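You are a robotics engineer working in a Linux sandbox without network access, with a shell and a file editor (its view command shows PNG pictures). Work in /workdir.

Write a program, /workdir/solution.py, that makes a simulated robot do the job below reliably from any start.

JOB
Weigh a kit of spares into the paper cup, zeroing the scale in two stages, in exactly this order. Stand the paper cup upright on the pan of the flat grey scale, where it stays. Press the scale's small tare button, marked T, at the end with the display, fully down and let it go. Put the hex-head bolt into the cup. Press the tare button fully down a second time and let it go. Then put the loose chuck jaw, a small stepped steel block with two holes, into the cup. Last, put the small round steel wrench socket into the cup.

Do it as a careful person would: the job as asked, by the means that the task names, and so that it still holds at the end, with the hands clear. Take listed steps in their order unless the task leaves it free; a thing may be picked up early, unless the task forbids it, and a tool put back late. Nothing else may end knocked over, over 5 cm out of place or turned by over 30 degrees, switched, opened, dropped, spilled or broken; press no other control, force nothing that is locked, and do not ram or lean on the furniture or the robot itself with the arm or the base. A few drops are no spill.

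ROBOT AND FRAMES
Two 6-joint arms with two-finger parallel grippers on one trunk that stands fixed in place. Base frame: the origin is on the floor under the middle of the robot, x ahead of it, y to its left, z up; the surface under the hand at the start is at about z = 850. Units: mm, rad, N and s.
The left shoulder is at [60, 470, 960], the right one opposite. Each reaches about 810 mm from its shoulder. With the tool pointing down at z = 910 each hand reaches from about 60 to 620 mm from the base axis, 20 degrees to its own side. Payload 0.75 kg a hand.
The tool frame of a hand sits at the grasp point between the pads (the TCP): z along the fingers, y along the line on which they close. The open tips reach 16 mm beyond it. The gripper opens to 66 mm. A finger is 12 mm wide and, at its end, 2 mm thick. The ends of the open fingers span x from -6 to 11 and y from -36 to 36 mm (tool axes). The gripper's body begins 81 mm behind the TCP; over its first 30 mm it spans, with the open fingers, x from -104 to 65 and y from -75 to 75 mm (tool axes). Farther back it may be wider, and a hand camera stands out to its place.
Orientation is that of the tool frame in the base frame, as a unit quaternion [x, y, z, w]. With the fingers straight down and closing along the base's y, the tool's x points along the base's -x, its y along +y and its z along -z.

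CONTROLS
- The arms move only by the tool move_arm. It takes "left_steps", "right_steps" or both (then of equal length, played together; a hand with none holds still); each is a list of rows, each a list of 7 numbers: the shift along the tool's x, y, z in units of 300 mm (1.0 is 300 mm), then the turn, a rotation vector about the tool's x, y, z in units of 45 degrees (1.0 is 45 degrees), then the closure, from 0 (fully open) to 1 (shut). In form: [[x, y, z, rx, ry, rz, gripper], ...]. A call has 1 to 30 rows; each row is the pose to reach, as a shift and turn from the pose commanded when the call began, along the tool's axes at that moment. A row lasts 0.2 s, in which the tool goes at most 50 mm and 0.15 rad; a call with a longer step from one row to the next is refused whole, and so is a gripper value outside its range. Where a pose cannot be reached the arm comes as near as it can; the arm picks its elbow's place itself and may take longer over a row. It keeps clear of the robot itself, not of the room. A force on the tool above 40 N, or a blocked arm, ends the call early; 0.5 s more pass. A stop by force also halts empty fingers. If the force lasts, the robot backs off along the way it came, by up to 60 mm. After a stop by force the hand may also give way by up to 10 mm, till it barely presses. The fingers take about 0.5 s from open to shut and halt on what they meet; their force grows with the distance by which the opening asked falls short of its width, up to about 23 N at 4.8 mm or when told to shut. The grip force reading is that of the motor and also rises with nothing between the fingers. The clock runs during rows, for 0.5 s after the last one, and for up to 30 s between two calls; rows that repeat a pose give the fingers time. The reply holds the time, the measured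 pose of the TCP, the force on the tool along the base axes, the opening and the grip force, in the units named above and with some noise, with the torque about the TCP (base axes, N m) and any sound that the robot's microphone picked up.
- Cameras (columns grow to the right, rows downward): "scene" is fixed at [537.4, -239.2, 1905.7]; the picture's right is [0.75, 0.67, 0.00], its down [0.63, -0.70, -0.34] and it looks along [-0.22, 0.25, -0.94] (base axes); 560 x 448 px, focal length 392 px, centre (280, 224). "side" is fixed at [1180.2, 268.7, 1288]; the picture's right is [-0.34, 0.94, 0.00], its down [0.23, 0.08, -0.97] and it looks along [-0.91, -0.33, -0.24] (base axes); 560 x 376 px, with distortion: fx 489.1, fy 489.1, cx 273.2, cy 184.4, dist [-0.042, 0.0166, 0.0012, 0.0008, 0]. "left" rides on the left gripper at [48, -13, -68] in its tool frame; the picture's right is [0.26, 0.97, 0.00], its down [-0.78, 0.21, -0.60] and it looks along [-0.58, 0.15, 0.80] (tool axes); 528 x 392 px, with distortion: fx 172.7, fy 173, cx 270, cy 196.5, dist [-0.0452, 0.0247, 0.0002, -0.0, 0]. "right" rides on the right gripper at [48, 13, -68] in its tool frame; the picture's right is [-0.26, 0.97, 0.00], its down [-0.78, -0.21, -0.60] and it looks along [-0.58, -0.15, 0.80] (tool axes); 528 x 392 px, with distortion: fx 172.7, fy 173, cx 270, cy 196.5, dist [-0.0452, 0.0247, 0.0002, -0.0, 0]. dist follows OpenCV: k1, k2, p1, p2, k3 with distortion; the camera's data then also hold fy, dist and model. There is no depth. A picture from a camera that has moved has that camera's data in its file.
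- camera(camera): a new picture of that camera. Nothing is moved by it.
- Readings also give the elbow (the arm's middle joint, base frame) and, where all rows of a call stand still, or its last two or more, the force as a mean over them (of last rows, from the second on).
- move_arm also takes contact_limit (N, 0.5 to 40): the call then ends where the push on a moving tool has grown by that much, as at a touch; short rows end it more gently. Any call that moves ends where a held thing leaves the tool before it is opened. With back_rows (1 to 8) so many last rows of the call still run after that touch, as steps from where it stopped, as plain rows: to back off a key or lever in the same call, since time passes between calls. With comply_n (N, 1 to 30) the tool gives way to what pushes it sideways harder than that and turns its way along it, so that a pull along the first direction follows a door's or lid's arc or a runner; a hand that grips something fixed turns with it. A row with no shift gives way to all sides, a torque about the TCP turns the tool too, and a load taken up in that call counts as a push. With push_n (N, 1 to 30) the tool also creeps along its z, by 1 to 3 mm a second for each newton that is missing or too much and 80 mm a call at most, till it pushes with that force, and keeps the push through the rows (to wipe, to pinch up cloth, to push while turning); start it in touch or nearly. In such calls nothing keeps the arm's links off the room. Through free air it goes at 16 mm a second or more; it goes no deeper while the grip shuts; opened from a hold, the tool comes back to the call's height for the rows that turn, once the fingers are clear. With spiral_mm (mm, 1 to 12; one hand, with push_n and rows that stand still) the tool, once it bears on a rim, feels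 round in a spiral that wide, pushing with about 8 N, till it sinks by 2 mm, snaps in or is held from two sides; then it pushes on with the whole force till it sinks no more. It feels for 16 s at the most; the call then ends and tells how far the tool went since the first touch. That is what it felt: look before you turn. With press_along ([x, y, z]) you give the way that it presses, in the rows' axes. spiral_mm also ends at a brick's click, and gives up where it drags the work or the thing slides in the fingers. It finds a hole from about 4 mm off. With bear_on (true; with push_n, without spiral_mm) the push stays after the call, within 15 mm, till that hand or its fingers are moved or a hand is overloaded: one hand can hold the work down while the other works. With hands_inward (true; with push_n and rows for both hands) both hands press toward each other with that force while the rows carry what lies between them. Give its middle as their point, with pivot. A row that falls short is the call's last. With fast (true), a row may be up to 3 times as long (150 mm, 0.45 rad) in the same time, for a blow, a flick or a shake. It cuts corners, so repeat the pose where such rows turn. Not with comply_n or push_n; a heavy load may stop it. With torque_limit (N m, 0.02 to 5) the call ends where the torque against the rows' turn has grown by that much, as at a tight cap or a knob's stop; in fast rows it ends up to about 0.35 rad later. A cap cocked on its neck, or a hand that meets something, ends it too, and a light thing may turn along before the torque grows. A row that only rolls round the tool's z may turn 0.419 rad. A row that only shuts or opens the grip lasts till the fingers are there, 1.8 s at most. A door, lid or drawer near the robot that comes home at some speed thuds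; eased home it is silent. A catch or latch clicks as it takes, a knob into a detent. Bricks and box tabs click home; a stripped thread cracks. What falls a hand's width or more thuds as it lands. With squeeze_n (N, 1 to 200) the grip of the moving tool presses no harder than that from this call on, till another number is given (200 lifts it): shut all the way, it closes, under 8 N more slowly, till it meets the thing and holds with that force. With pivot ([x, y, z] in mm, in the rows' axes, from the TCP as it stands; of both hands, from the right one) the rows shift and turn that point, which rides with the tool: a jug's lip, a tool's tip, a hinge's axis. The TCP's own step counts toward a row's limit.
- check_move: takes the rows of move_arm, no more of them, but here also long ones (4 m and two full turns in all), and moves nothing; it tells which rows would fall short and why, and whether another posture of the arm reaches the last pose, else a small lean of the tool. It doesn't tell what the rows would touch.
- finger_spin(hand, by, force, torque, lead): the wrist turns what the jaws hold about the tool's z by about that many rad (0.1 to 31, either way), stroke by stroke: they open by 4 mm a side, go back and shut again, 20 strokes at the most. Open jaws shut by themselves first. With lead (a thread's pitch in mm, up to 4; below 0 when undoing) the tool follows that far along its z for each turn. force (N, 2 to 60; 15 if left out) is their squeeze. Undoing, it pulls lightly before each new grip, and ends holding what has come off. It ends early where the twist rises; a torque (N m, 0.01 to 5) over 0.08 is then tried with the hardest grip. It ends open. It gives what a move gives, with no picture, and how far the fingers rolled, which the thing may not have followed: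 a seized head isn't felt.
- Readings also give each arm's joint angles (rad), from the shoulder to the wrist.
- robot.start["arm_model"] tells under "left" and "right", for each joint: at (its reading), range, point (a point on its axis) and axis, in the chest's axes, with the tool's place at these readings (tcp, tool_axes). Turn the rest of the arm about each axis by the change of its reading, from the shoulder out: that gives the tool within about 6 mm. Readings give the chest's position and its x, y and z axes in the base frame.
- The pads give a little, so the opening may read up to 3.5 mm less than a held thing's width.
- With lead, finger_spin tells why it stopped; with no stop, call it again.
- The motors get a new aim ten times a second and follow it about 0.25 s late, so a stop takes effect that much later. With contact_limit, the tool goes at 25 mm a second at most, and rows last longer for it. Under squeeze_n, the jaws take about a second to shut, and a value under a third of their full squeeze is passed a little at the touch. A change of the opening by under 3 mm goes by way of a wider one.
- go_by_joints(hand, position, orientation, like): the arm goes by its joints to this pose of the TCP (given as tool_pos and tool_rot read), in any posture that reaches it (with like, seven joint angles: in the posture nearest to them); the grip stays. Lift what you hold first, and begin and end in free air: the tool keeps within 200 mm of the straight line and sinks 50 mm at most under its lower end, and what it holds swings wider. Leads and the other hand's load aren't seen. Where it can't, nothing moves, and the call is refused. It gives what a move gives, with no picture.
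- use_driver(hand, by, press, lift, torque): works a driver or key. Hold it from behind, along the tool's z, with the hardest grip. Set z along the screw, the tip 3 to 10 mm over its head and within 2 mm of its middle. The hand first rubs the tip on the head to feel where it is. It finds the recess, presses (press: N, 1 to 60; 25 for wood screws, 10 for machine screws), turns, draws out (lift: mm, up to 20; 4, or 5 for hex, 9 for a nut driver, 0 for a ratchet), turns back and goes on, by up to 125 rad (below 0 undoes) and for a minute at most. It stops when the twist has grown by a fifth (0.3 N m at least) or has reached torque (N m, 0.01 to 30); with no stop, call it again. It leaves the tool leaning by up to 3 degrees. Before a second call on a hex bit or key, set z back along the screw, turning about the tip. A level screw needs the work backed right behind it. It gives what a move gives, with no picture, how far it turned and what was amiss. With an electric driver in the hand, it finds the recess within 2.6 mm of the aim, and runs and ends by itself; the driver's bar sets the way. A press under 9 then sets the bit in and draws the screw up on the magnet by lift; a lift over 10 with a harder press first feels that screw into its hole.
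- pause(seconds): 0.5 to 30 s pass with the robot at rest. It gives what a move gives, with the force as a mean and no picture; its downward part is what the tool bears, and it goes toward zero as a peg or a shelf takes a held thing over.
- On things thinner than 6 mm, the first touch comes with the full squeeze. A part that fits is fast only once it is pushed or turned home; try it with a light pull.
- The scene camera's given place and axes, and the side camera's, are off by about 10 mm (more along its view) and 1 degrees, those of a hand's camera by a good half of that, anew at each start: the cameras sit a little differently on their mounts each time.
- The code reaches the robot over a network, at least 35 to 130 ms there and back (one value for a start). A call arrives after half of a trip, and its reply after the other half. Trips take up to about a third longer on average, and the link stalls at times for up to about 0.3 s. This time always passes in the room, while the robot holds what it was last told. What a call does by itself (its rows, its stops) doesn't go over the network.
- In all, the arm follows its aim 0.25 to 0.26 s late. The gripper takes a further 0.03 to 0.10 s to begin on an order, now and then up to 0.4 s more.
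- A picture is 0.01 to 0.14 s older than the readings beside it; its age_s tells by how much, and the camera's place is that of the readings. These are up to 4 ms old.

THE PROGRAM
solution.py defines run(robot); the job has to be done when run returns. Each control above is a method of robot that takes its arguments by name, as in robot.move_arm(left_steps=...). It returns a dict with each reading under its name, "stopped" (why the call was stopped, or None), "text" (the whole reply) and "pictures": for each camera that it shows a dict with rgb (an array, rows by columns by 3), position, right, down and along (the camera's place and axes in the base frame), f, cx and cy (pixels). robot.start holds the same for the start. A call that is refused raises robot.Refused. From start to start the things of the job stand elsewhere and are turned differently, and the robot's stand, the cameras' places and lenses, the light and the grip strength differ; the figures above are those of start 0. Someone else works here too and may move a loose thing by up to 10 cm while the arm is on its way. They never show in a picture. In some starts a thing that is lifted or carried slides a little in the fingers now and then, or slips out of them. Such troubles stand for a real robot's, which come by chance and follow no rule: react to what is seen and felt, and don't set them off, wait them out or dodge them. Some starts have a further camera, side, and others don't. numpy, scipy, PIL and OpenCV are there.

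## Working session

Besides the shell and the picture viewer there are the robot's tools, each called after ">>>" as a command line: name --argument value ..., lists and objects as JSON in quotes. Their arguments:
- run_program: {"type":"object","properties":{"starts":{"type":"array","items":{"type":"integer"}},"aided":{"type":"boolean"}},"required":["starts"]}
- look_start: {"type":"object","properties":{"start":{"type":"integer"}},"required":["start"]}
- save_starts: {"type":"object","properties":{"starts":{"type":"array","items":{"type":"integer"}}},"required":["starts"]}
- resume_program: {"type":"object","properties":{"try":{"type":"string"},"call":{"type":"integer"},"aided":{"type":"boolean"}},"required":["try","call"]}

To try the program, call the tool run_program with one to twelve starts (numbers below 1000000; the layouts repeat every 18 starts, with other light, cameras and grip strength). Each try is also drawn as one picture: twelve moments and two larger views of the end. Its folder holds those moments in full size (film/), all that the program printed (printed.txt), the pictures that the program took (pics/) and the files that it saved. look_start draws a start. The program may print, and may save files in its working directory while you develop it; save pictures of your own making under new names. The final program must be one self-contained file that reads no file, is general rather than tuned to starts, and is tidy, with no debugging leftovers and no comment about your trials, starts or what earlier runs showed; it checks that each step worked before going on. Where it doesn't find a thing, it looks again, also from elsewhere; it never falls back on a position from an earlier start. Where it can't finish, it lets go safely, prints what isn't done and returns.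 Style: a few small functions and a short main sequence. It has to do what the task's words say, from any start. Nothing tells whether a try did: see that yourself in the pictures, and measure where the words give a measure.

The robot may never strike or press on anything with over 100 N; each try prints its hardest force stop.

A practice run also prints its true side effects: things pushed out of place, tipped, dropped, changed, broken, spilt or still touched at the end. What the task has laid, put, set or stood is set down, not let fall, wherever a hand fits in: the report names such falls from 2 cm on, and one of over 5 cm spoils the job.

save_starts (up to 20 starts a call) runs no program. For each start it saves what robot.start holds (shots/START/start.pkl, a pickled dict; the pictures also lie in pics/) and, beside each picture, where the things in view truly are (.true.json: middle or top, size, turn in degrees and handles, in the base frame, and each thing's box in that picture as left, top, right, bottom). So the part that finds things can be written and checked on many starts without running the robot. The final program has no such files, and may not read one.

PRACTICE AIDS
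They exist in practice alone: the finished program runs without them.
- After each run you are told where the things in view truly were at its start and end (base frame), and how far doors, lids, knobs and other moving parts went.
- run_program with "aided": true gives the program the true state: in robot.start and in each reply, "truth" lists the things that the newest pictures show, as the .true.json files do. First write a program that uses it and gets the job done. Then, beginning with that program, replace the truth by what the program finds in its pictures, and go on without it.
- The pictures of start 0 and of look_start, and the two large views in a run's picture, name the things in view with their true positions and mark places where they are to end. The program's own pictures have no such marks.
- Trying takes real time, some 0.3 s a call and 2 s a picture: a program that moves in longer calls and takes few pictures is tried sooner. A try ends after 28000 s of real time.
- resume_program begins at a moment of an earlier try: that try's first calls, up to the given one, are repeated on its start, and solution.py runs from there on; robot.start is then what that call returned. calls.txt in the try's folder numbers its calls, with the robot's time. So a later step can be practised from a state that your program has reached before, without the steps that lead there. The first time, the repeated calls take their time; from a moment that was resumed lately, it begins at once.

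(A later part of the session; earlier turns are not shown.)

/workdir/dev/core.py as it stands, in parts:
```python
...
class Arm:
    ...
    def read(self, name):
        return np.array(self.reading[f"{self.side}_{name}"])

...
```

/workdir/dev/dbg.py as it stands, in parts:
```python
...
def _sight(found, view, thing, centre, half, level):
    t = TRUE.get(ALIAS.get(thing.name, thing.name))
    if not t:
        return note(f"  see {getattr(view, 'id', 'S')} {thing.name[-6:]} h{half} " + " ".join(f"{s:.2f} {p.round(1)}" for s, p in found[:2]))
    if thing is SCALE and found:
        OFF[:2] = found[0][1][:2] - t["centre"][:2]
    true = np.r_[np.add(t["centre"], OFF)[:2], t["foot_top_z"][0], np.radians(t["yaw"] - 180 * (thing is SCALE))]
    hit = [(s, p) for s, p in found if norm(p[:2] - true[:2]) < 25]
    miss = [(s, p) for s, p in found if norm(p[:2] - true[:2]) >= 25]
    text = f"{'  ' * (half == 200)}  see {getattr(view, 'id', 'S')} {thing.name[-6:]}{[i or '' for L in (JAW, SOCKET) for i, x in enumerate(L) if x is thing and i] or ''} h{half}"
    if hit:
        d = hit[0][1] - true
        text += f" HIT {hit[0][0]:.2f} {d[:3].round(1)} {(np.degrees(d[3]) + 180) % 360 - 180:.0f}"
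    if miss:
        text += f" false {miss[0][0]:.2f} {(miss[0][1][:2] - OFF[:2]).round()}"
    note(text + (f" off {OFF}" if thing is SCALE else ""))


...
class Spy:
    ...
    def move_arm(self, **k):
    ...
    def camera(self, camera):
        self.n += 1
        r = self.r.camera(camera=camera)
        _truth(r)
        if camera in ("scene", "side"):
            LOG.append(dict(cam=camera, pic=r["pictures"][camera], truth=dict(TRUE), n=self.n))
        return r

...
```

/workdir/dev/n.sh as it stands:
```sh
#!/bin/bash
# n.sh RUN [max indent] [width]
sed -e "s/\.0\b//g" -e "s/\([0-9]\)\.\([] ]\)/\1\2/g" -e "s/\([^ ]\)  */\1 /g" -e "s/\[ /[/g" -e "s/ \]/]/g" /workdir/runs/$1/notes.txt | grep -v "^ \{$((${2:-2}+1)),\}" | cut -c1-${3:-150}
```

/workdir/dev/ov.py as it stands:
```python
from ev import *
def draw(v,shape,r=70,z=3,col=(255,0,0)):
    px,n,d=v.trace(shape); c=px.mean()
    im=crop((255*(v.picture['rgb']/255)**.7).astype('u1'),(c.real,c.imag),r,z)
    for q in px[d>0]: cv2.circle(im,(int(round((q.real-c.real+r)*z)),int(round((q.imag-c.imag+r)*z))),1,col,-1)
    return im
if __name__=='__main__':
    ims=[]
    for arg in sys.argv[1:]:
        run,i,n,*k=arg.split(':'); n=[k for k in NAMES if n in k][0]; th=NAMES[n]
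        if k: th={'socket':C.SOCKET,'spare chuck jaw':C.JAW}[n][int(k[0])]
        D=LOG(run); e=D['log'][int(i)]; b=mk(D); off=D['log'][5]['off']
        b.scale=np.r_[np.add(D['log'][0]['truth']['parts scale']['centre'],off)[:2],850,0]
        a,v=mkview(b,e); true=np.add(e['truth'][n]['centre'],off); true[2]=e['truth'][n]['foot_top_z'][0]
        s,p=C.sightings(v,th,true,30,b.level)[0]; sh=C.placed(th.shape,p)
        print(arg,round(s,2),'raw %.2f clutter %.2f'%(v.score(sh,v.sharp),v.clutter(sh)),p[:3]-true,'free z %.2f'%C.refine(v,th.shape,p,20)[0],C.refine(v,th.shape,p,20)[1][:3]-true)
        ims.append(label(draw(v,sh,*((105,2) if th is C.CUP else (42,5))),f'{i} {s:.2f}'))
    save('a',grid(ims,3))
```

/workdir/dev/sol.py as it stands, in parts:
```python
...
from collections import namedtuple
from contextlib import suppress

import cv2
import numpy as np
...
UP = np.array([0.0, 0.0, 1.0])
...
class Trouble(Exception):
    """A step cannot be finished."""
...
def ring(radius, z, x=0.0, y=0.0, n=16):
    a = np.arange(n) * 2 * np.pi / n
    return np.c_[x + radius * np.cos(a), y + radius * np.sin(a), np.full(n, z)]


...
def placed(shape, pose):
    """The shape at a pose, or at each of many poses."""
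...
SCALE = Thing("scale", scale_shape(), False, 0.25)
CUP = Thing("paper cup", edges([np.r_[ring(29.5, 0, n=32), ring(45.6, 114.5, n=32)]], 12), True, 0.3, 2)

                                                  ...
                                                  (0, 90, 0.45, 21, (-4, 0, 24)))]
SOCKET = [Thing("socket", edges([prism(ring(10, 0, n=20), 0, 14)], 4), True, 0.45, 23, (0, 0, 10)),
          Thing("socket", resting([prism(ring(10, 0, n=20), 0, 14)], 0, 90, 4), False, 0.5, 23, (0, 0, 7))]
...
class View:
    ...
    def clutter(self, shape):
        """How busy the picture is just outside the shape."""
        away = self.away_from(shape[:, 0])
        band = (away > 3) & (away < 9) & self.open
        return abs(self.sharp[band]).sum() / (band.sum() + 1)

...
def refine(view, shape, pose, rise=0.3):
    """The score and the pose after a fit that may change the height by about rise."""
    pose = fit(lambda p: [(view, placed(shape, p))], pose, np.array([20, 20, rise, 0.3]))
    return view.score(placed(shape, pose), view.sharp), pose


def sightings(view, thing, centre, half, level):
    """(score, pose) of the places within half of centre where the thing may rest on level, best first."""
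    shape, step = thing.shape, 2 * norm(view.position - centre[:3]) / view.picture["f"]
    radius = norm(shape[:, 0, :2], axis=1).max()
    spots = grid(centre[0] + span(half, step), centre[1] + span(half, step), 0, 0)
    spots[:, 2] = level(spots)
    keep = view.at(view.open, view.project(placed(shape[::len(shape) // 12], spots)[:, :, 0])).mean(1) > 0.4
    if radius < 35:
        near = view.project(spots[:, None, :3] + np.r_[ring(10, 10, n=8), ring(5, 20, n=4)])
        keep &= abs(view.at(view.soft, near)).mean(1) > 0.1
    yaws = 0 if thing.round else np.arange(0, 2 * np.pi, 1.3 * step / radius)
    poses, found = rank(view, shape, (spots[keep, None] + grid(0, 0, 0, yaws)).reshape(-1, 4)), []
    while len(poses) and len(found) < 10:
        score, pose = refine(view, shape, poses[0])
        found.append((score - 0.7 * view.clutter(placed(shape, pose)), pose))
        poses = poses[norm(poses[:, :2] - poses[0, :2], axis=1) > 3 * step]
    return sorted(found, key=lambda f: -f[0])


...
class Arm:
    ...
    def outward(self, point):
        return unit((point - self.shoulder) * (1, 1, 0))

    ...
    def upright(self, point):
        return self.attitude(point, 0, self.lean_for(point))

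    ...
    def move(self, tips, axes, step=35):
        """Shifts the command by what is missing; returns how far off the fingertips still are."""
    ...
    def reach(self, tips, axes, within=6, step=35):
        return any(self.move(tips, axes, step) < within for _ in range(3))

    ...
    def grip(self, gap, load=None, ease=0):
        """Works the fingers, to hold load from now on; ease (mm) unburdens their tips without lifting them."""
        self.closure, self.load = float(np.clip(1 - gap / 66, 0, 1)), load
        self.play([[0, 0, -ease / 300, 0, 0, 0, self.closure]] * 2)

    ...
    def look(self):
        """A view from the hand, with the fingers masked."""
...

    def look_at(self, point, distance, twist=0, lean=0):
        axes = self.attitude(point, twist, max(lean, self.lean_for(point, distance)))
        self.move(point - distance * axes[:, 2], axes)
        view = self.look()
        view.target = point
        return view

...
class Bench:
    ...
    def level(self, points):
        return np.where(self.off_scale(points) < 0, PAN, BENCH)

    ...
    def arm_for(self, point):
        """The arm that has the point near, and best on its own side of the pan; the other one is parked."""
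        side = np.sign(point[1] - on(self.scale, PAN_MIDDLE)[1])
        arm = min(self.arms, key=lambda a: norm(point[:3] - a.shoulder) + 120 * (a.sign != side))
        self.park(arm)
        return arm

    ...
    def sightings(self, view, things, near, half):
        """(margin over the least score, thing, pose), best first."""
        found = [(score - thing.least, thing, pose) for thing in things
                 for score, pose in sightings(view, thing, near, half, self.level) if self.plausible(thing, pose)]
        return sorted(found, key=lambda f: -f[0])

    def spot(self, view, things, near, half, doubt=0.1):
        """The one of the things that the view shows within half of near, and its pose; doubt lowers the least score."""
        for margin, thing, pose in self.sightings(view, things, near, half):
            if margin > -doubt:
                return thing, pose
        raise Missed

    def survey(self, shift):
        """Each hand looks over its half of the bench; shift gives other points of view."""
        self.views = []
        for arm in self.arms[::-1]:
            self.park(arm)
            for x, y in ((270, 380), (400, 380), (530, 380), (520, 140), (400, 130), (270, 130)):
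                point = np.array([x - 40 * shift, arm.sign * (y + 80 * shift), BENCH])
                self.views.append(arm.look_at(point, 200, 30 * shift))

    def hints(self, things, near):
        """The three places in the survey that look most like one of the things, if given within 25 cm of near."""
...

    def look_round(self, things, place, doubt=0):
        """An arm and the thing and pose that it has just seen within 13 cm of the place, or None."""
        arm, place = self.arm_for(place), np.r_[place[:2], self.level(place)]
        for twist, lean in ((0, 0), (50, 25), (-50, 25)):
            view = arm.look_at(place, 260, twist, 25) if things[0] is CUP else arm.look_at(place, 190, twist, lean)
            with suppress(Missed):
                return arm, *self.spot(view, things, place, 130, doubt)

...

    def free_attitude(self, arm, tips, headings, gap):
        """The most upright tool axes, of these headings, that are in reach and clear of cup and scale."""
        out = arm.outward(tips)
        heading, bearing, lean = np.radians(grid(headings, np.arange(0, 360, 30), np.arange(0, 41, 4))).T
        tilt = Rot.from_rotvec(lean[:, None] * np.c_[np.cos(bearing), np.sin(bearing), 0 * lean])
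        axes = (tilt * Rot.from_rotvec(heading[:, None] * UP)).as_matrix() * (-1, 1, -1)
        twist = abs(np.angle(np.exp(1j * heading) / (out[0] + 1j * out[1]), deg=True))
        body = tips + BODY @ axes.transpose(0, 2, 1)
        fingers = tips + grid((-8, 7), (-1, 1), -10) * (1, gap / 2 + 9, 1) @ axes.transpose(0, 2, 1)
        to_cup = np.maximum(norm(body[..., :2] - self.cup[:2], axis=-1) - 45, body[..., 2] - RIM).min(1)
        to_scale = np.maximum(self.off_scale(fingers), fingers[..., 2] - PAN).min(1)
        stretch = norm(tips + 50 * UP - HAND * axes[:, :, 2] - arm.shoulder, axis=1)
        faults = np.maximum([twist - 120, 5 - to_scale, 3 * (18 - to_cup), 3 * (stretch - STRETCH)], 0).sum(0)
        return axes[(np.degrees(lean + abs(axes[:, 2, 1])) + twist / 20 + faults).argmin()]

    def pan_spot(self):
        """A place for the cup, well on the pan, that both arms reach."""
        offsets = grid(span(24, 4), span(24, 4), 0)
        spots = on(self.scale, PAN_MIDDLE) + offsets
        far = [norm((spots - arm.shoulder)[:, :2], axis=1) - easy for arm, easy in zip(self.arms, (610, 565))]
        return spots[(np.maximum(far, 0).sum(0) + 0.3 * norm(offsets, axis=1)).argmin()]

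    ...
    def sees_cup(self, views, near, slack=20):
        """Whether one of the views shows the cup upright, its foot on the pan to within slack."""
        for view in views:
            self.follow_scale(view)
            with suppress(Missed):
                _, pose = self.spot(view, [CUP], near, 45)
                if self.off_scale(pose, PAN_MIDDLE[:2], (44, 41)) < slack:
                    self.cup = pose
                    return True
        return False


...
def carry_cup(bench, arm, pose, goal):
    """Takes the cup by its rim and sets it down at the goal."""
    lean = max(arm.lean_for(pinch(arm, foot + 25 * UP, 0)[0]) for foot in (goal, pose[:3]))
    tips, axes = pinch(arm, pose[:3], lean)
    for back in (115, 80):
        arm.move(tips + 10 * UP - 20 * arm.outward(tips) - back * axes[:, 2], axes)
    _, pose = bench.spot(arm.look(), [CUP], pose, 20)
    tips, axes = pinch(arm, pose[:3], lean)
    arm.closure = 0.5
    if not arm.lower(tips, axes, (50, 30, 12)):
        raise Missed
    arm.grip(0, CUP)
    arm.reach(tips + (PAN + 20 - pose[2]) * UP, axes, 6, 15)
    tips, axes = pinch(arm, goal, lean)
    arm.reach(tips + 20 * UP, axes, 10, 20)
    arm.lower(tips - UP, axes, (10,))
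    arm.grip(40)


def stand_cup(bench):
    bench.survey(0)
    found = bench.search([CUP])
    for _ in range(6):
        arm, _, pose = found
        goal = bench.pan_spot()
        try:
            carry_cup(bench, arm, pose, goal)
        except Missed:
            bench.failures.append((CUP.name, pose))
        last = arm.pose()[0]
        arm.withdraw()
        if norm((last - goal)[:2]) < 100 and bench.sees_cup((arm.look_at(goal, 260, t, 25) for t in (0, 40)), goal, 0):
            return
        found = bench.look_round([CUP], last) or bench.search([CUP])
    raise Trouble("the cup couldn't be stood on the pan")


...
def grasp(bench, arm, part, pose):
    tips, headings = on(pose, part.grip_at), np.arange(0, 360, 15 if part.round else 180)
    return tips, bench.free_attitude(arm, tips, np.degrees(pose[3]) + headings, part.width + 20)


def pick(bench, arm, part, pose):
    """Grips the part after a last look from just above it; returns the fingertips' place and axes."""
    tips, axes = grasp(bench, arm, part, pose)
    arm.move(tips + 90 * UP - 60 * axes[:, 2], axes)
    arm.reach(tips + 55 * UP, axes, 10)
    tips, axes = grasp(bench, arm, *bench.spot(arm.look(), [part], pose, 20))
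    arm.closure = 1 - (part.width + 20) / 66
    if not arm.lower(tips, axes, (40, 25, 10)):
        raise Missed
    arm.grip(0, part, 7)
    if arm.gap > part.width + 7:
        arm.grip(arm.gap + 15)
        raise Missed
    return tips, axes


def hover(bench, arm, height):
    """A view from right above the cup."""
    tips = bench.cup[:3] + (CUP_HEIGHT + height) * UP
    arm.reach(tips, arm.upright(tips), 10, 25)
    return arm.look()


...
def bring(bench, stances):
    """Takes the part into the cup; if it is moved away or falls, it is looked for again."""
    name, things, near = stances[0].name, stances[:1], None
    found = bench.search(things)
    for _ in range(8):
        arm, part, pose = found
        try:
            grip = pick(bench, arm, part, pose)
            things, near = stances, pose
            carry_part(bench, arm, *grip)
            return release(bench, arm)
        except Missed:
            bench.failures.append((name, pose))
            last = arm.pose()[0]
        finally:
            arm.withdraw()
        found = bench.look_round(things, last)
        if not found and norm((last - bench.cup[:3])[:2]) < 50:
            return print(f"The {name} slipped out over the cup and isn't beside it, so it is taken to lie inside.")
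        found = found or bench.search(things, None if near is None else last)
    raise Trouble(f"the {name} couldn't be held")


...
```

View /workdir/view/b.png

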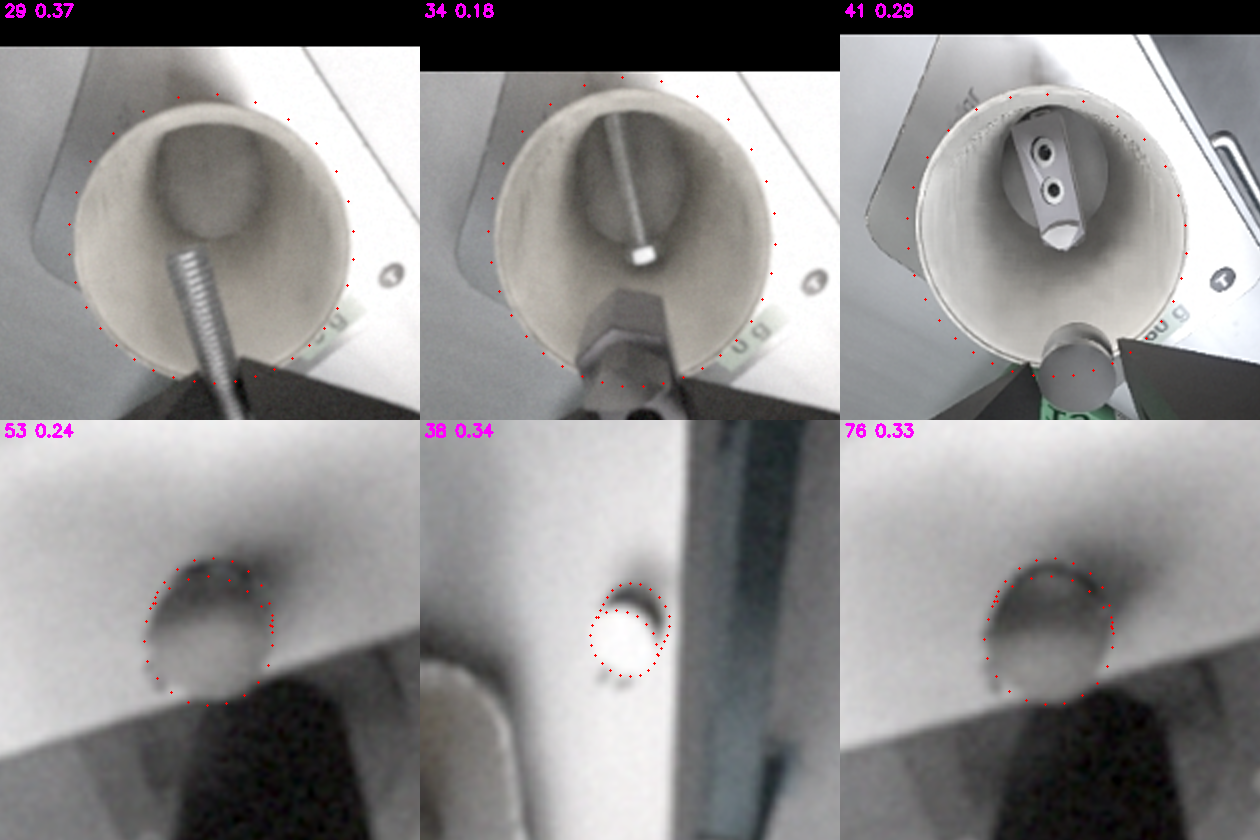

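View /workdir/view/a.png

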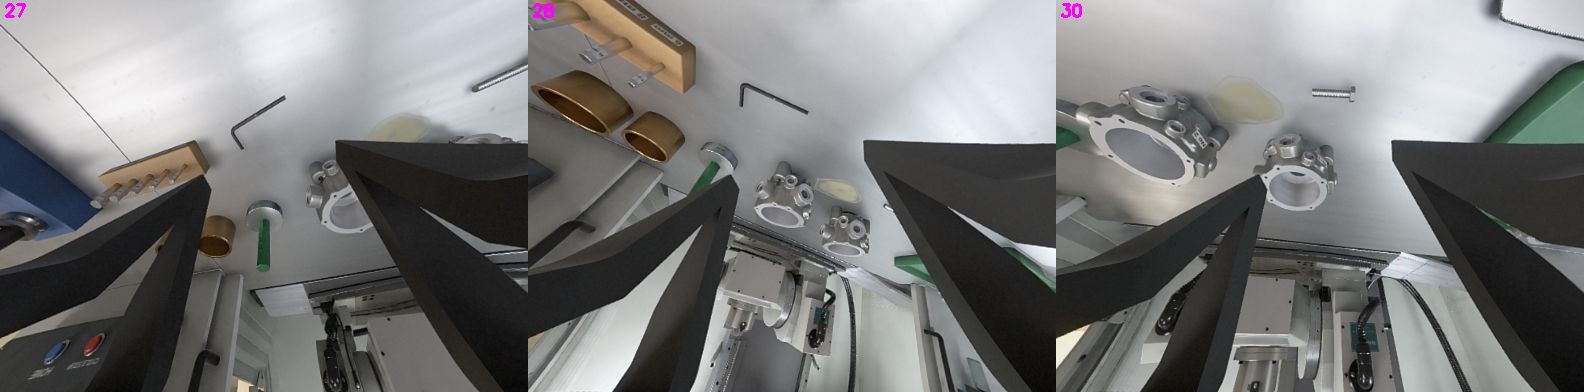

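```bash
cd /workdir/dev; python3 - <<'E'
s=open('sol.py').read()
def rep(a,b):
    global s
    assert s.count(a)==1,(s.count(a),a)
    s=s.replace(a,b)
rep("ring(29.5, 0, n=32), ring(45.6, 114.5, n=32)","ring(29.3, 0, n=32), ring(45.2, 114, n=32)")
rep('''        score, pose = refine(view, shape, poses[0])
        found.append((score - 0.7 * view.clutter(placed(shape, pose)), pose))
''','''        score, pose = refine(view, shape, poses[0], 3 if thing is CUP else 0.3)
        found.append((score - 0.7 * view.clutter(placed(shape, pose)), np.r_[pose[:2], poses[0, 2], pose[3]]))
''')
a=s.index("    def spot(self"); b=s.index("    def survey(self")
s=s[:a]+'''    def confirm(self, views, thing, near, half):
        """The pose of the thing, expected within half of near, from the first of the views that shows it."""
        for view in views:
            for margin, _, pose in self.sightings(view, [thing], near, half):
                if margin > -0.1:
                    return pose
        raise Missed

'''+s[b:]
a=s.index("    def look_round(self"); b=s.index("    def free_attitude(self")
s=s[:a]+'''    def look_round(self, things, places, doubt=0):
        """The thing and pose that show best within 13 cm of the places, or None; a clear sighting ends the looking."""
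        best, found = -doubt, None
        for place, (twist, lean) in product(places, ((0, 0), (50, 25), (-50, 25))):
            arm, place = self.arm_for(place), np.r_[place[:2], self.level(place)]
            view = arm.look_at(place, 260, twist, 25) if things[0] is CUP else arm.look_at(place, 190, twist, lean)
            for margin, *sighting in self.sightings(view, things, place, 130)[:1]:
                if margin > best:
                    best, found = margin, sighting
            if best > 0.1:
                break
        return found

    def search(self, things, near=None):
        """The same, at the places that the last survey suggests, and then after new surveys with a lower bar."""
        for doubt, shift in ((0, 0), (0.03, 1), (0.06, -1), (0.1, None)):
            if found := self.look_round(things, self.hints(things, near), doubt):
                return found
            if shift is not None:
                self.survey(shift)
        raise Trouble(f"the {things[0].name} wasn't found")

'''+s[b:]
rep("from contextlib import suppress\n","from contextlib import suppress\nfrom itertools import product\n")
rep("                _, pose = self.spot(view, [CUP], near, 45)\n","                pose = self.confirm([view], CUP, near, 45)\n")
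rep('''    for back in (115, 80):
        arm.move(tips + 10 * UP - 20 * arm.outward(tips) - back * axes[:, 2], axes)
    _, pose = bench.spot(arm.look(), [CUP], pose, 20)
''','''    above = tips + 10 * UP - 20 * arm.outward(tips)
    arm.move(above - 115 * axes[:, 2], axes)
    pose = bench.confirm((arm.look_from(above - back * axes[:, 2], axes) for back in (80, 130)), CUP, pose, 20)
''')
rep('''    def look_at(self, point, distance, twist=0, lean=0):
''','''    def look_from(self, tips, axes):
        self.reach(tips, axes, 10, 25)
        return self.look()

    def look_at(self, point, distance, twist=0, lean=0):
''')
rep('''        arm, _, pose = found
        goal = bench.pan_spot()
''','''        _, pose = found
        arm, goal = bench.arm_for(pose), bench.pan_spot()
''')
rep("bench.look_round([CUP], last)","bench.look_round([CUP], [last])")
rep("bench.look_round(things, last)","bench.look_round(things, [last])")
rep('''        arm, part, pose = found
''','''        part, pose = found
        arm = bench.arm_for(pose)
''')
rep('''    arm.reach(tips + 55 * UP, axes, 10)
    tips, axes = grasp(bench, arm, *bench.spot(arm.look(), [part], pose, 20))
''','''    views = (arm.look_from(tips + 55 * UP - back * axes[:, 2], axes) for back in (0, 35))
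    tips, axes = grasp(bench, arm, part, bench.confirm(views, part, pose, 20))
''')
rep('''    if arm.gap > part.width + 7:
        arm.grip(arm.gap + 15)
''','''    if not 0.6 * part.width < arm.gap < part.width + 7:
        arm.grip(part.width + 20)
''')
rep('''    arm.reach(tips, arm.upright(tips), 10, 25)
    return arm.look()
''','''    return arm.look_from(tips, arm.upright(tips))
''')
rep("4), True, 0.45, 23, (0, 0, 10))","4), True, 0.4, 23, (0, 0, 10))")
open('sol.py','w').write(s)
E
grep -n "spot(" sol.py; python3 ov.py 013_start47:29:cup 013_start47:34:cup 013_start39:41:cup 012_start38:24:cup 012_start38:26:cup 012_start47:35:cup 010_start24:26:cup
```

```text
546:    def pan_spot(self):
618:        arm, goal = bench.arm_for(pose), bench.pan_spot()
013_start47:29:cup 0.58 raw 0.71 clutter 0.21 [-0.26 -2.07  0.  ] free z 0.74 [-0.34 -2.06 -1.52]
013_start47:34:cup 0.52 raw 0.60 clutter 0.18 [ 0.06 -3.32  0.  ] free z 0.70 [ 0.46 -2.94 -2.02]
013_start39:41:cup 0.63 raw 0.72 clutter 0.18 [-0.51 -2.01  0.  ] free z 0.88 [ 0.45 -0.9  -4.17]
012_start38:24:cup 0.51 raw 0.41 clutter 0.36 [ 5.14 -1.17  0.  ] free z 0.66 [ 4.45 -0.1   5.82]
012_start38:26:cup 0.6 raw 0.46 clutter 0.35 [ 4.91 -1.01  0.  ] free z 0.74 [ 4.65 -0.53  5.1 ]
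012_start47:35:cup 0.36 raw 0.56 clutter 0.29 [0.54 0.35 0.  ] free z 0.56 [1.74 1.84 0.03]
010_start24:26:cup 0.44 raw 0.75 clutter 0.46 [ 1.12 -1.64  0.  ] free z 0.77 [ 0.9  -1.51  1.87]
```

```bash
cd /workdir; python3 - <<'E'
s=open('dev/dbg.py').read()
s=s.replace("    if thing is SCALE and found:\n","    if thing is SCALE and found and half > 200:\n")
open('dev/dbg.py','w').write(s)
E
cat dev/sol.py dev/dbg.py > solution.py; echo 'FAKE.update({"bolt":3,"chuck jaw":3,"socket":3})' >> solution.py
```

```text
(no output)
```

>>> run_program --starts '[39,42,44,45]' --aided true

```text
start 39: the program ran to its end; ended at 460 s after 286 calls; force stops 0; side effects: none; picture: runs/014_start39/film.png
truly, at the start (base frame, mm): paper cup middle [341.0, 337.0, 906.0], turned 176.0 degrees; parts scale pan top [372.0, 32.0, 868.0], turned -180.0 degrees; parts scale tare button middle [317.0, 136.0, 869.0], slid to -0.0 (shut 0.0, open 2.0); bolt middle [557.0, -189.0, 859.0], turned -80.0 degrees; spare chuck jaw middle [337.0, -134.0, 868.0], turned -108.0 degrees; socket middle [443.0, -227.0, 864.0], turned 78.0 degrees; parts scale middle [372.0, 50.0, 859.0], turned -180.0 degrees
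truly, at the end (base frame, mm): paper cup middle [340.0, 21.0, 924.0], turned 150.0 degrees; parts scale pan top [372.0, 32.0, 868.0], turned -180.0 degrees; parts scale tare button middle [317.0, 136.0, 869.0], slid to -0.0 (shut 0.0, open 2.0); bolt middle [341.0, 20.0, 891.0], turned -121.0 degrees; spare chuck jaw middle [338.0, 16.0, 914.0], turned -119.0 degrees; socket middle [331.0, 7.0, 930.0], turned 150.0 degrees; raw casting middle [537.0, 477.0, 898.0], turned -87.0 degrees; hex key middle [522.0, -500.0, 852.0], turned -78.0 degrees; pin gauge middle [537.0, -626.0, 893.0], turned -90.0 degrees; red-marked casting middle [536.0, 614.0, 898.0], turned -92.0 degrees
truly, parts that move: parts scale tare button slides from 0 (shut) to 2 (open) mm: -0 at the start, -0 to 2 on the way, -0 at the end; left table drawer slides from 0 (shut) to 320 (open) mm: 0 at the start, 0 to 0 on the way, 0 at the end; right table drawer slides from 0 (shut) to 320 (open) mm: 0 at the start, 0 to 0 on the way, 0 at the end

start 42: the program ran to its end; ended at 416 s after 261 calls; force stops 0; side effects: none; picture: runs/014_start42/film.png
truly, at the start (base frame, mm): paper cup middle [474.0, 126.0, 906.0], turned -66.0 degrees; parts scale pan top [450.0, -133.0, 868.0], turned 180.0 degrees; parts scale tare button middle [395.0, -29.0, 869.0], slid to -0.0 (shut 0.0, open 2.0); bolt middle [447.0, -453.0, 859.0], turned -95.0 degrees; spare chuck jaw middle [360.0, -379.0, 868.0], turned 180.0 degrees; socket middle [301.0, -381.0, 864.0], turned 57.0 degrees; parts scale middle [450.0, -115.0, 859.0], turned 180.0 degrees; red-marked casting middle [614.0, 449.0, 898.0], turned -92.0 degrees; raw casting middle [615.0, 312.0, 898.0], turned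 -87.0 degrees
truly, at the end (base frame, mm): paper cup middle [425.0, -111.0, 924.0], turned -74.0 degrees; parts scale pan top [450.0, -133.0, 868.0], turned -180.0 degrees; parts scale tare button middle [395.0, -29.0, 869.0], slid to -0.0 (shut 0.0, open 2.0); bolt middle [425.0, -111.0, 891.0], turned -139.0 degrees; spare chuck jaw middle [416.0, -105.0, 909.0], turned -116.0 degrees; socket middle [438.0, -112.0, 916.0], turned 62.0 degrees; red-marked casting middle [614.0, 449.0, 898.0], turned -92.0 degrees
truly, parts that move: parts scale tare button slides from 0 (shut) to 2 (open) mm: -0 at the start, -0 to 2 on the way, -0 at the end; left table drawer slides from 0 (shut) to 320 (open) mm: 0 at the start, 0 to 0 on the way, 0 at the end; right table drawer slides from 0 (shut) to 320 (open) mm: 0 at the start, 0 to 0 on the way, 0 at the end; air valve lever turns from 90 (shut) to 0 (open) degrees: 0 at the start, 0 to 0 on the way, 0 at the end

start 44: the program ran to its end; ended at 838 s after 501 calls; force stops 0; side effects: none; picture: runs/014_start44/film.png
truly, at the start (base frame, mm): paper cup middle [381.0, 287.0, 906.0], turned -126.0 degrees; parts scale pan top [400.0, -41.0, 868.0], turned -180.0 degrees; parts scale tare button middle [345.0, 63.0, 869.0], slid to -0.0 (shut 0.0, open 2.0); bolt middle [533.0, -172.0, 859.0], turned -27.0 degrees; spare chuck jaw middle [267.0, -128.0, 868.0], turned -22.0 degrees; socket middle [330.0, -253.0, 864.0], turned -131.0 degrees; parts scale middle [400.0, -23.0, 859.0], turned -180.0 degrees; left table drawer middle [382.0, 90.0, 726.0], slid to 0.0 (shut 0.0, open 320.0)
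truly, at the end (base frame, mm): paper cup middle [406.0, -37.0, 924.0], turned -148.0 degrees; parts scale pan top [400.0, -41.0, 868.0], turned -180.0 degrees; parts scale tare button middle [345.0, 63.0, 869.0], slid to -0.0 (shut 0.0, open 2.0); bolt middle [405.0, -37.0, 891.0], turned 53.0 degrees; spare chuck jaw middle [400.0, -37.0, 913.0], turned 50.0 degrees; socket middle [237.0, -356.0, 861.0], turned 98.0 degrees; raw casting middle [565.0, 404.0, 898.0], turned -87.0 degrees; red-marked casting middle [564.0, 541.0, 898.0], turned -92.0 degrees; hex key middle [550.0, -573.0, 852.0], turned -78.0 degrees
truly, parts that move: parts scale tare button slides from 0 (shut) to 2 (open) mm: -0 at the start, -0 to 2 on the way, -0 at the end; left table drawer slides from 0 (shut) to 320 (open) mm: 0 at the start, 0 to 0 on the way, 0 at the end; right table drawer slides from 0 (shut) to 320 (open) mm: 0 at the start, 0 to 0 on the way, 0 at the end; left machine door slides from 0 (shut) to 555 (open) mm: 555 at the start, 555 to 555 on the way, 555 at the end
Stopped: the socket couldn't be held. Not done: put in the socket.

start 45: the program ran to its end; ended at 441 s after 264 calls; force stops 0; side effects: none; picture: runs/014_start45/film.png
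truly, at the start (base frame, mm): paper cup middle [334.0, 239.0, 906.0], turned 38.0 degrees; parts scale pan top [365.0, 32.0, 868.0], turned 180.0 degrees; parts scale tare button middle [310.0, 136.0, 869.0], slid to -0.0 (shut 0.0, open 2.0); bolt middle [495.0, -166.0, 859.0], turned -16.0 degrees; spare chuck jaw middle [298.0, -222.0, 868.0], turned 61.0 degrees; socket middle [367.0, -93.0, 864.0], turned -97.0 degrees; parts scale middle [365.0, 50.0, 859.0], turned 180.0 degrees; left table drawer middle [382.0, 190.0, 726.0], slid to 0.0 (shut 0.0, open 320.0)
truly, at the end (base frame, mm): paper cup middle [356.0, 11.0, 924.0], turned 33.0 degrees; parts scale pan top [365.0, 32.0, 868.0], turned 180.0 degrees; parts scale tare button middle [310.0, 136.0, 869.0], slid to -0.0 (shut 0.0, open 2.0); bolt middle [356.0, 12.0, 890.0], turned 53.0 degrees; spare chuck jaw middle [364.0, 4.0, 911.0], turned 57.0 degrees; socket middle [370.0, 0.0, 931.0], turned 18.0 degrees; raw casting middle [530.0, 477.0, 898.0], turned -87.0 degrees; hex key middle [515.0, -500.0, 852.0], turned -78.0 degrees; red-marked casting middle [529.0, 614.0, 898.0], turned -92.0 degrees
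truly, parts that move: parts scale tare button slides from 0 (shut) to 2 (open) mm: -0 at the start, -0 to 2 on the way, -0 at the end; left table drawer slides from 0 (shut) to 320 (open) mm: 0 at the start, 0 to 0 on the way, 0 at the end; right table drawer slides from 0 (shut) to 320 (open) mm: 0 at the start, 0 to 0 on the way, 0 at the end
```

```bash
cd /workdir; python3 dev/s.py 014
```

```text
014_start39 S:.49 SURVEY 0 23:.65 24:.59 g2.0 <cup 341,22,924 t0> 25:.57 STAN| panel0.63[-3 -3 3] g0.0 click PRES| 27:.47 28:.40 29:.66 30:.64 MISSED in pick #128 31:.57 !reach#134 32:.62 g8.4 FAKESLIP bolt MISSED in carry_part #144 <olt 553,-191,859 t0> 33:.63 34:.60 g8.4 <olt 340,21,1035 t11> 35:.46 g0.0 !reach#172 <olt 341,21,892 t4> 36:.48 PUT_| panel0.71[-2 -3 6] g0.0 click PRES| 38:.66 39:.56 g20.2 FAKESLIP chuck jaw MISSED in carry_part #205 <jaw 330,-152,868 t0> 40:.64 40[1]:.55 40[2]:.58 40[3]:.47 40[4]:.40(F.29[289. -204.]) 41:.52 g20.2 <jaw 341,22,1026 t15> 42:.31 g0.0 !reach#235 <jaw 338,17,914 t12> 43:.48 PUT_| 44:.80 45:.59 g22.0 FAKESLIP socket MISSED in carry_part #252 46:.82 46[1]:.46 47:.68 g20.5 <ket 337,20,1038 t15> 48:.43 g0.0 !reach#282 <ket 331,7,930 t99> 49:.45 PUT_| real 816 cpu 152 

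014_start42 S:.63 SURVEY 0 23:.68 24:.62 g3.9 <cup 427,-111,924 t0> 25:.71 STAN| panel0.86[2 -1 3] g0.0 click PRES| 27:.57 28:.45 g8.5 FAKESLIP bolt MISSED in carry_part #125 <olt 444,-452,859 t0> 29:.54 30:.49 g8.5 <olt 424,-113,1024 t1> 31:.54 g0.0 <olt 426,-113,893 t11> 32:.49 PUT_| panel0.82[3 0 5] g0.0 click PRES| 34:.52 35:.38 g20.2 FAKESLIP chuck jaw ! #186 ['heard: thud']#186 MISSED in carry_part #186 <jaw 356,-380,868 t0> 36:.60 36[1]:.40 36[2]:.40 36[3]:.38 36[4]:.28 37:.43 g20.2 <jaw 424,-119,1044 t1> 38:.49 g0.0 <jaw 416,-105,909 t25> 39:.39 PUT_| 40:.65 41:.50 g23.6 FAKESLIP socket MISSED in carry_part #230 <ket 299,-383,864 t0> 42:.62 42[1]:.30 43:.45 g23.7 <ket 429,-110,1033 t1> 44:.45 g0.0 <ket 438,-112,916 t67> 45:.52 PUT_| real 759 cpu 154 

014_start44 S:.67 SURVEY 0 23:.72 24:.69 g3.4 <cup 405,-38,924 t0> 25:.69 STAN| panel0.84[1 -1 3] g0.0 click PRES| 27:.64 !reach#113 28:.54 g8.4 FAKESLIP bolt MISSED in carry_part #126 !reach#127 <olt 535,-174,859 t0> 29:.55 !reach#131 30:.57 g8.4 <olt 406,-41,1036 t12> 31:.60 g0.0 !reach#155 <olt 406,-37,892 t14> 32:.54 PUT_| panel0.81[1 -1 3] g0.0 click PRES| 34:.52 35:.54 g20.2 FAKESLIP chuck jaw MISSED in carry_part #187 <jaw 265,-132,868 t0> 36:.52 36[1]:.29(F.34[236. -22.]) 36[2]:.33(F.38[236. -229.]) 36[3]:.32 36[4]:.17(F.36[236. -232.]) 37:.51 g20.2 <jaw 408,-41,1034 t13> 38:.54 g0.0 !reach#216 <jaw 400,-37,913 t10> 39:.53 PUT_| 40:.82 41:.69 g21.0 FAKESLIP socket ! #233 ['heard: thud']#233 MISSED in carry_part #233 <ket 289,-296,861 t90> 42:.25 42[1]:.38 43:.29(F.17[217. -327.]) 43[1]:.45 44:.40 44[1]:.55 45[1]:.43 g12.3 MISSED in pick #253 <ket 281,-296,861 t90> 46:.35 46[1]:.45 47:.25(F.14[235. -374.]) 47[1]:.27(F.25[166. -354.]) 48:.39 48[1]:.51 49[1]:.58 g12.0 MISSED in pick #273 <ket 274,-302,861 t90>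 50:.33 50[1]:.32(F.30[218. -431.]) 51:.29 51[1]:.36 52:.43 52[1]:.49 53:.39 MISSED in pick #292 <ket 252,-319,861 t90> 54:.29 54[1]:.44(F.30[219. -423.]) 55:.35 55[1]:.42 56:.40 56[1]:.49 57:.40 57[1]:.60 58:.29(F.21[217. -33.]) 58[1]:.34 59:.53 59[1]:.56 60:.42 g10.4 MISSED in pick #321 <ket 241,-335,861 t90> 61:.33(F.23[215. -451.]) 61[1]:.18(F.21[215. -449.]) 62:.18(F.16[234. -416.]) 62[1]:.38 63:.21(F.13[187. -455.]) 63[1]:.46 64:.25 64[1]:.44 65:.44 65[1]:.62 66[1]:.40 g12.0 MISSED in pick #347 <ket 237,-342,861 t90> 67:.08(F-.00[212. -458.]) 67[1]:.42 68:.19(F.08[233. -436.]) 68[1]:.41 69:.39 69[1]:.38 70:none(F.08[207. -215.]) 70[1]:none(F.08[213. -159.]) 71:.13 71[1]:.17(F.24[234. -196.]) 72:.28 72[1]:.46 SURVEY 0 85:.26 85[1]:.30 86:.20(F.18[179. -425.]) 86[1]:.42 87:.30 87[1]:.28 SURVEY 1 100:.08(F.02[183. -282.]) 100[1]:.29(F.19[166. -433.]) 101:.27 101[1]:.48 102:.26 102[1]:.31 103[1]:.47 g12.0 MISSED in pick #470 <ket 236,-350,861 t90> 104:.17 104[1]:.37 105:.21(F.12[178. -418.]) 105[1]:.38 106:.46 106[1]:.26 107:.37 g12.0 MISSED in pick #490 <ket 237,-356,861 t76> 108:.43 108[1]:.36 109:.33 109[1]:.51 110:.25(F.15[181. -462.]) 110[1]:.39 real 1411 cpu 230 

014_start45 S:.66 SURVEY 0 23:.58 24:.60 g3.1 <cup 356,12,924 t0> 25:.67 STAN| panel0.86[-2 -2 4] g0.0 click PRES| 27:.67(F.43[423. -62.]) 28:.59 g8.6 FAKESLIP bolt MISSED in carry_part #123 <olt 496,-169,859 t0> 29:.63(F.42[377. -62.]) 30:.57 g8.2 <olt 354,10,1034 t14> 31:.65 g0.0 !reach#151 <olt 355,12,890 t20> 32:.48 PUT_| panel0.86[-1 -3 6] g0.0 click PRES| 34:.72 35:.60 g20.3 FAKESLIP chuck jaw MISSED in carry_part #184 <jaw 293,-230,868 t0> 36:.67 36[1]:.49 36[2]:.50 36[3]:.49 36[4]:.33(F.22[235. -286.]) 37:.55 g20.3 <jaw 354,8,1038 t14> 38:.61 g0.0 !reach#212 <jaw 355,9,913 t10> 39:.51 PUT_| 40:.82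 41:.76 g24.6 FAKESLIP socket MISSED in carry_part #230 42:.83 42[1]:.43 43:.73 g25.0 <ket 352,6,1026 t27> 44:.60 g0.0 !reach#259 !reach#260 <jaw 364,4,911 t27> <ket 370,0,931 t26> 45:.50 PUT_| real 809 cpu 159 
```

```bash
cd /workdir/dev; python3 ov.py 014_start44:44:socket:1 014_start44:45:socket:1 014_start44:49:socket:1 014_start44:60:socket:1 014_start44:66:socket:1 014_start44:103:socket:1; ./n.sh 014_start44 4 | grep -A22 "see 44 socket\[1" | cut -c1-140; ./n.sh 014_start39 4 | grep -A14 "see 30 bolt" | cut -c1-140
```

```text
014_start44:44:socket:1 0.57 raw 0.63 clutter 0.08 [ 6.58 -0.14  6.  ] free z 0.60 [ 16.33   0.32 -18.14]
014_start44:45:socket:1 0.43 raw 0.59 clutter 0.23 [3.04 0.94 6.  ] free z 0.61 [3.18 1.37 4.51]
014_start44:49:socket:1 0.59 raw 0.70 clutter 0.16 [ 3.24 -3.32  6.  ] free z 0.69 [ 3.47 -3.65  4.76]
014_start44:60:socket:1 0.46 raw 0.61 clutter 0.21 [3.86 0.35 6.  ] free z 0.59 [4.26 0.59 4.33]
014_start44:66:socket:1 0.43 raw 0.54 clutter 0.17 [3.87 2.16 6.  ] free z 0.59 [ 5.67  1.97 -0.23]
014_start44:103:socket:1 0.43 raw 0.63 clutter 0.29 [3.98 2.4  6.  ] free z 0.62 [5.14 2.02 1.3 ]
  see 44 socket[1] h130 HIT 0.55 [6.6 -0.9 6] -6 false 0.11 [457 -127]
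    plan lean 0 side 0
    r to [296 -297 1007] err [-2.6 -1.8 -5.9] [-0.8 -0.3 -0.6] F [-9 -8 -7] gap 66.1 t 448.3 #244
    r to [296 -297 912] err [1.2 0.8 5.3] [-0.4 -0.6 0.1] F [1 1 8] gap 66.1 t 449.8 #245
  see 45 socket[1] h20 HIT 0.43 [2.9 0.9 6] -92
    plan lean 0 side 0
    r to [292 -295 897] err [1.9 0.1 0] [0 0.4 -0.1] F [-0 0 6] gap 43.1 t 454.8 #248
    r to [292 -295 882] err [1.1 -0.8 1] [0 -0 -0.4] F [3 -0 7] gap 43.1 t 455.9 #249
    r to [292 -295 867] err [-0.8 -1.1 -0.4] [-0.1 -0.4 -0] F [3 1 8] gap 43.1 t 456.9 #250
    r to [292 -295 857] err [-0.6 -0.3 0.9] [-0.3 0.1 -0.1] F [-3 -0 14] gap 43.4 t 457.8 #251
  grip 0 -> 12.3 #252
  grip 43 -> 43.1 #253
MISSED in pick #253
    r to [289 -297 938] err [-1.5 0.8 -7.3] [-0.6 1.1 0.2] F [0 0 -11] gap 43.1 t 462.4 #254
    r to [288 -297 1040] err [0.9 1.4 0.7] [0.5 0.3 0.3] F [1 2 -8] gap 66.1 t 464.7 #255
  TRUE socket [281, -296, 861] yaw 74 tilt 90 z [844, 879]
  see 46 socket h130 HIT 0.35 [1.8 -1.9 6] -94 false 0.04 [198 -283]
  see 46 socket[1] h130 HIT 0.45 [4.3 0.4 6] 176 false 0.27 [218 -413]
    r to [223 -344 1022] err [1.1 1.1 7] [1.5 -0.6 0.6] F [5 7 7] gap 66.1 t 469.6 #258
  see 47 socket h130 HIT 0.25 [6.1 0.6 6] -76 false 0.14 [235 -374]
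  see 47 socket[1] h130 HIT 0.27 [5.6 1.7 6] 3 false 0.25 [166 -354]
    r to [223 -344 1022] err [0.1 -0.2 3.6] [0.6 -0.7 0.2] F [3 0 3] gap 66.1 t 475.8 #261
  see 48 socket h130 HIT 0.39 [5.1 1.4 6] -69 false 0.03 [235 -189]
  see 30 bolt h20 HIT 0.64 [-2.2 -6.1 0] 2
    plan lean 4 side -3
    r to [554 -192 894] err [-1.2 1.1 -3.4] [-0.4 0.5 0.6] F [19 11 4] gap 29.9 t 215.9 #123
    r to [554 -192 879] err [0.3 -0.4 -2.1] [0 0.1 -0] F [21 12 2] gap 29.9 t 216.7 #124
    r to [554 -192 864] err [-0.2 -0.8 2.6] [0.1 -0.1 -0.1] F [19 11 3] gap 29.9 t 217.4 #125
    r to [554 -192 854] err [0.5 -0.5 5.6] [0.4 -0.5 -0.2] F [14 8 3] gap 29.9 t 218.2 #126
    r to [554 -192 854] err [-0.1 -0.5 5] [0.3 -0.4 0.2] F [-14 -8 -0] gap 29.9 t 219 #127
MISSED in pick #128
    r to [552 -196 943] err [-0.3 2.3 -15.7] [-0.7 1.4 0.1] F [-9 -5 -8] gap 0 t 221.7 #129
    r to [552 -196 943] err [0.4 -0.6 -2] [-0.2 0.4 -0.3] F [28 17 4] gap 0 t 222.8 #130
    r to [527 -207 1038] err [0.7 -0.2 -2.4] [0.2 -0 -0] F [1 0 -10] gap 66 t 225.6 #131
  see 31 bolt h130 HIT 0.57 [-1.5 -3.1 0] 2 false -0.14 [666 -170]
    plan lean 4 side -3
  !! #134 ['right hand out of reach, approached as far as the arm can: row 10 (row 10: the arm is stretched; short by 3 mm and 0.052 rad)']
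    r to [553 -192 1004] err [-5.3 -4.4 26.6] [2.2 -2 -10.8] F [-9 -5 -3] gap 66 t 231.4 #134
```

View /workdir/view/a.png

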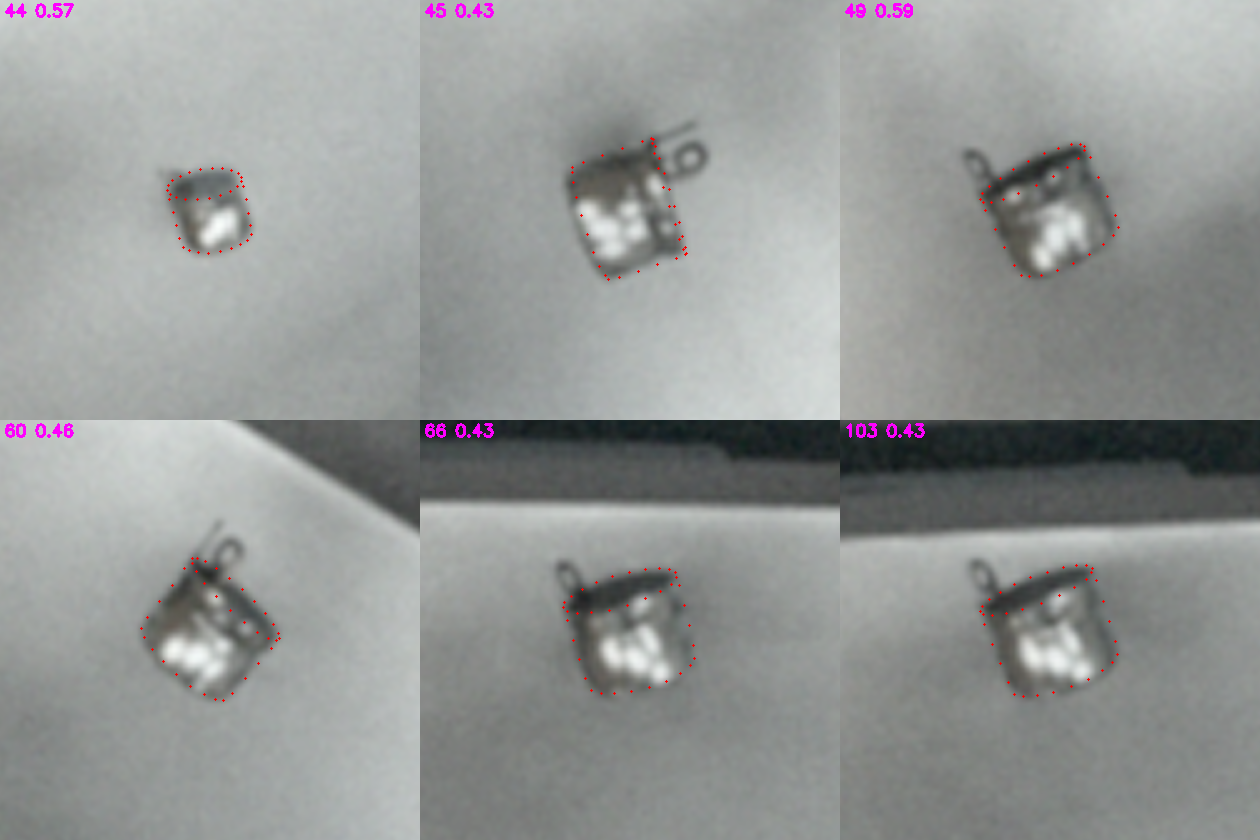

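```bash
cd /workdir; grep -E "TRUE socket" runs/014_start44/notes.txt; sed -n 251,255p runs/014_start44/calls.txt | cut -c1-150; cat > solution.py <<'E'
import cv2, numpy as np
def run(robot):
    ims=[]
    def shot():
        r=robot.camera(camera="right"); ims.append(r["pictures"]["right"]["rgb"][100:330,130:400])
        print(r["right_finger_gap"],[(t["centre"],t["yaw"],t["tilt"],t["size"]) for t in r.get("truth",[]) if t["name"]=="socket"])
    shot()
    robot.move_arm(right_steps=[[0,0,-7/300,0,0,0,1]]*2); shot()
    robot.move_arm(right_steps=[[0,0,-15*k/300,0,0,0,1] for k in (1,2,3,4)]); shot()
    cv2.imwrite("grip.png",cv2.resize(np.hstack(ims)[...,::-1],None,fx=2,fy=2,interpolation=cv2.INTER_CUBIC))
E
```

```text
  TRUE socket [289, -296, 861] yaw 76 tilt 90 z [844, 879]
  TRUE socket [281, -296, 861] yaw 74 tilt 90 z [844, 879]
  TRUE socket [274, -302, 861] yaw 77 tilt 90 z [844, 879]
  TRUE socket [252, -319, 861] yaw 79 tilt 90 z [844, 879]
  TRUE socket [241, -335, 861] yaw 106 tilt 90 z [844, 879]
  TRUE socket [237, -342, 861] yaw 105 tilt 90 z [844, 879]
  TRUE socket [236, -350, 861] yaw 108 tilt 90 z [844, 879]
  TRUE socket [237, -356, 861] yaw 98 tilt 76 z [841, 881]
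251 457.8 s move_arm
252 459.3 s move_arm
253 460.6 s move_arm
254 462.4 s move_arm
255 464.7 s move_arm
```

>>> resume_program --try "014_start44" --call 251 --aided true

```text
start 44: the program crashed; ended at 458 s after 1 calls; force stops 0; side effects: none; picture: runs/015_start44/film.png
truly, at the start (base frame, mm): paper cup middle [381.0, 287.0, 906.0], turned -126.0 degrees; parts scale pan top [400.0, -41.0, 868.0], turned -180.0 degrees; parts scale tare button middle [345.0, 63.0, 869.0], slid to -0.0 (shut 0.0, open 2.0); bolt middle [533.0, -172.0, 859.0], turned -27.0 degrees; spare chuck jaw middle [267.0, -128.0, 868.0], turned -22.0 degrees; socket middle [330.0, -253.0, 864.0], turned -131.0 degrees; parts scale middle [400.0, -23.0, 859.0], turned -180.0 degrees; left table drawer middle [382.0, 90.0, 726.0], slid to 0.0 (shut 0.0, open 320.0)
truly, at the end (base frame, mm): paper cup middle [406.0, -37.0, 924.0], turned -148.0 degrees; parts scale pan top [400.0, -41.0, 868.0], turned -180.0 degrees; parts scale tare button middle [345.0, 63.0, 869.0], slid to -0.0 (shut 0.0, open 2.0); bolt middle [405.0, -37.0, 891.0], turned 53.0 degrees; spare chuck jaw middle [400.0, -37.0, 913.0], turned 50.0 degrees; socket middle [289.0, -296.0, 861.0], turned 76.0 degrees; parts scale middle [400.0, -23.0, 859.0], turned -180.0 degrees; hex key middle [550.0, -573.0, 852.0], turned -78.0 degrees; machined pump housing middle [697.0, -294.0, 894.0], turned -84.0 degrees; raw casting middle [565.0, 404.0, 898.0], turned -87.0 degrees; red-marked casting middle [564.0, 541.0, 898.0], turned -92.0 degrees; machined pump housing middle [677.0, -473.0, 894.0], turned -114.0 degrees; left table drawer middle [382.0, 90.0, 726.0], slid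 to 0.0 (shut 0.0, open 320.0)
truly, parts that move: parts scale tare button slides from 0 (shut) to 2 (open) mm: -0 at the start, -0 to 2 on the way, -0 at the end; left table drawer slides from 0 (shut) to 320 (open) mm: 0 at the start, 0 to 0 on the way, 0 at the end; right table drawer slides from 0 (shut) to 320 (open) mm: 0 at the start, 0 to 0 on the way, 0 at the end; left machine door slides from 0 (shut) to 555 (open) mm: 555 at the start, 555 to 555 on the way, 555 at the end
Traceback (most recent call last):
  File "solution.py", line 7, in run
    shot()
    ~~~~^^
  File "solution.py", line 6, in shot
    print(r["right_finger_gap"],[(t["centre"],t["yaw"],t["tilt"],t["size"]) for t in r.get("truth",[]) if t["name"]=="socket"])
          ~^^^^^^^^^^^^^^^^^^^^
KeyError: 'right_finger_gap'
```

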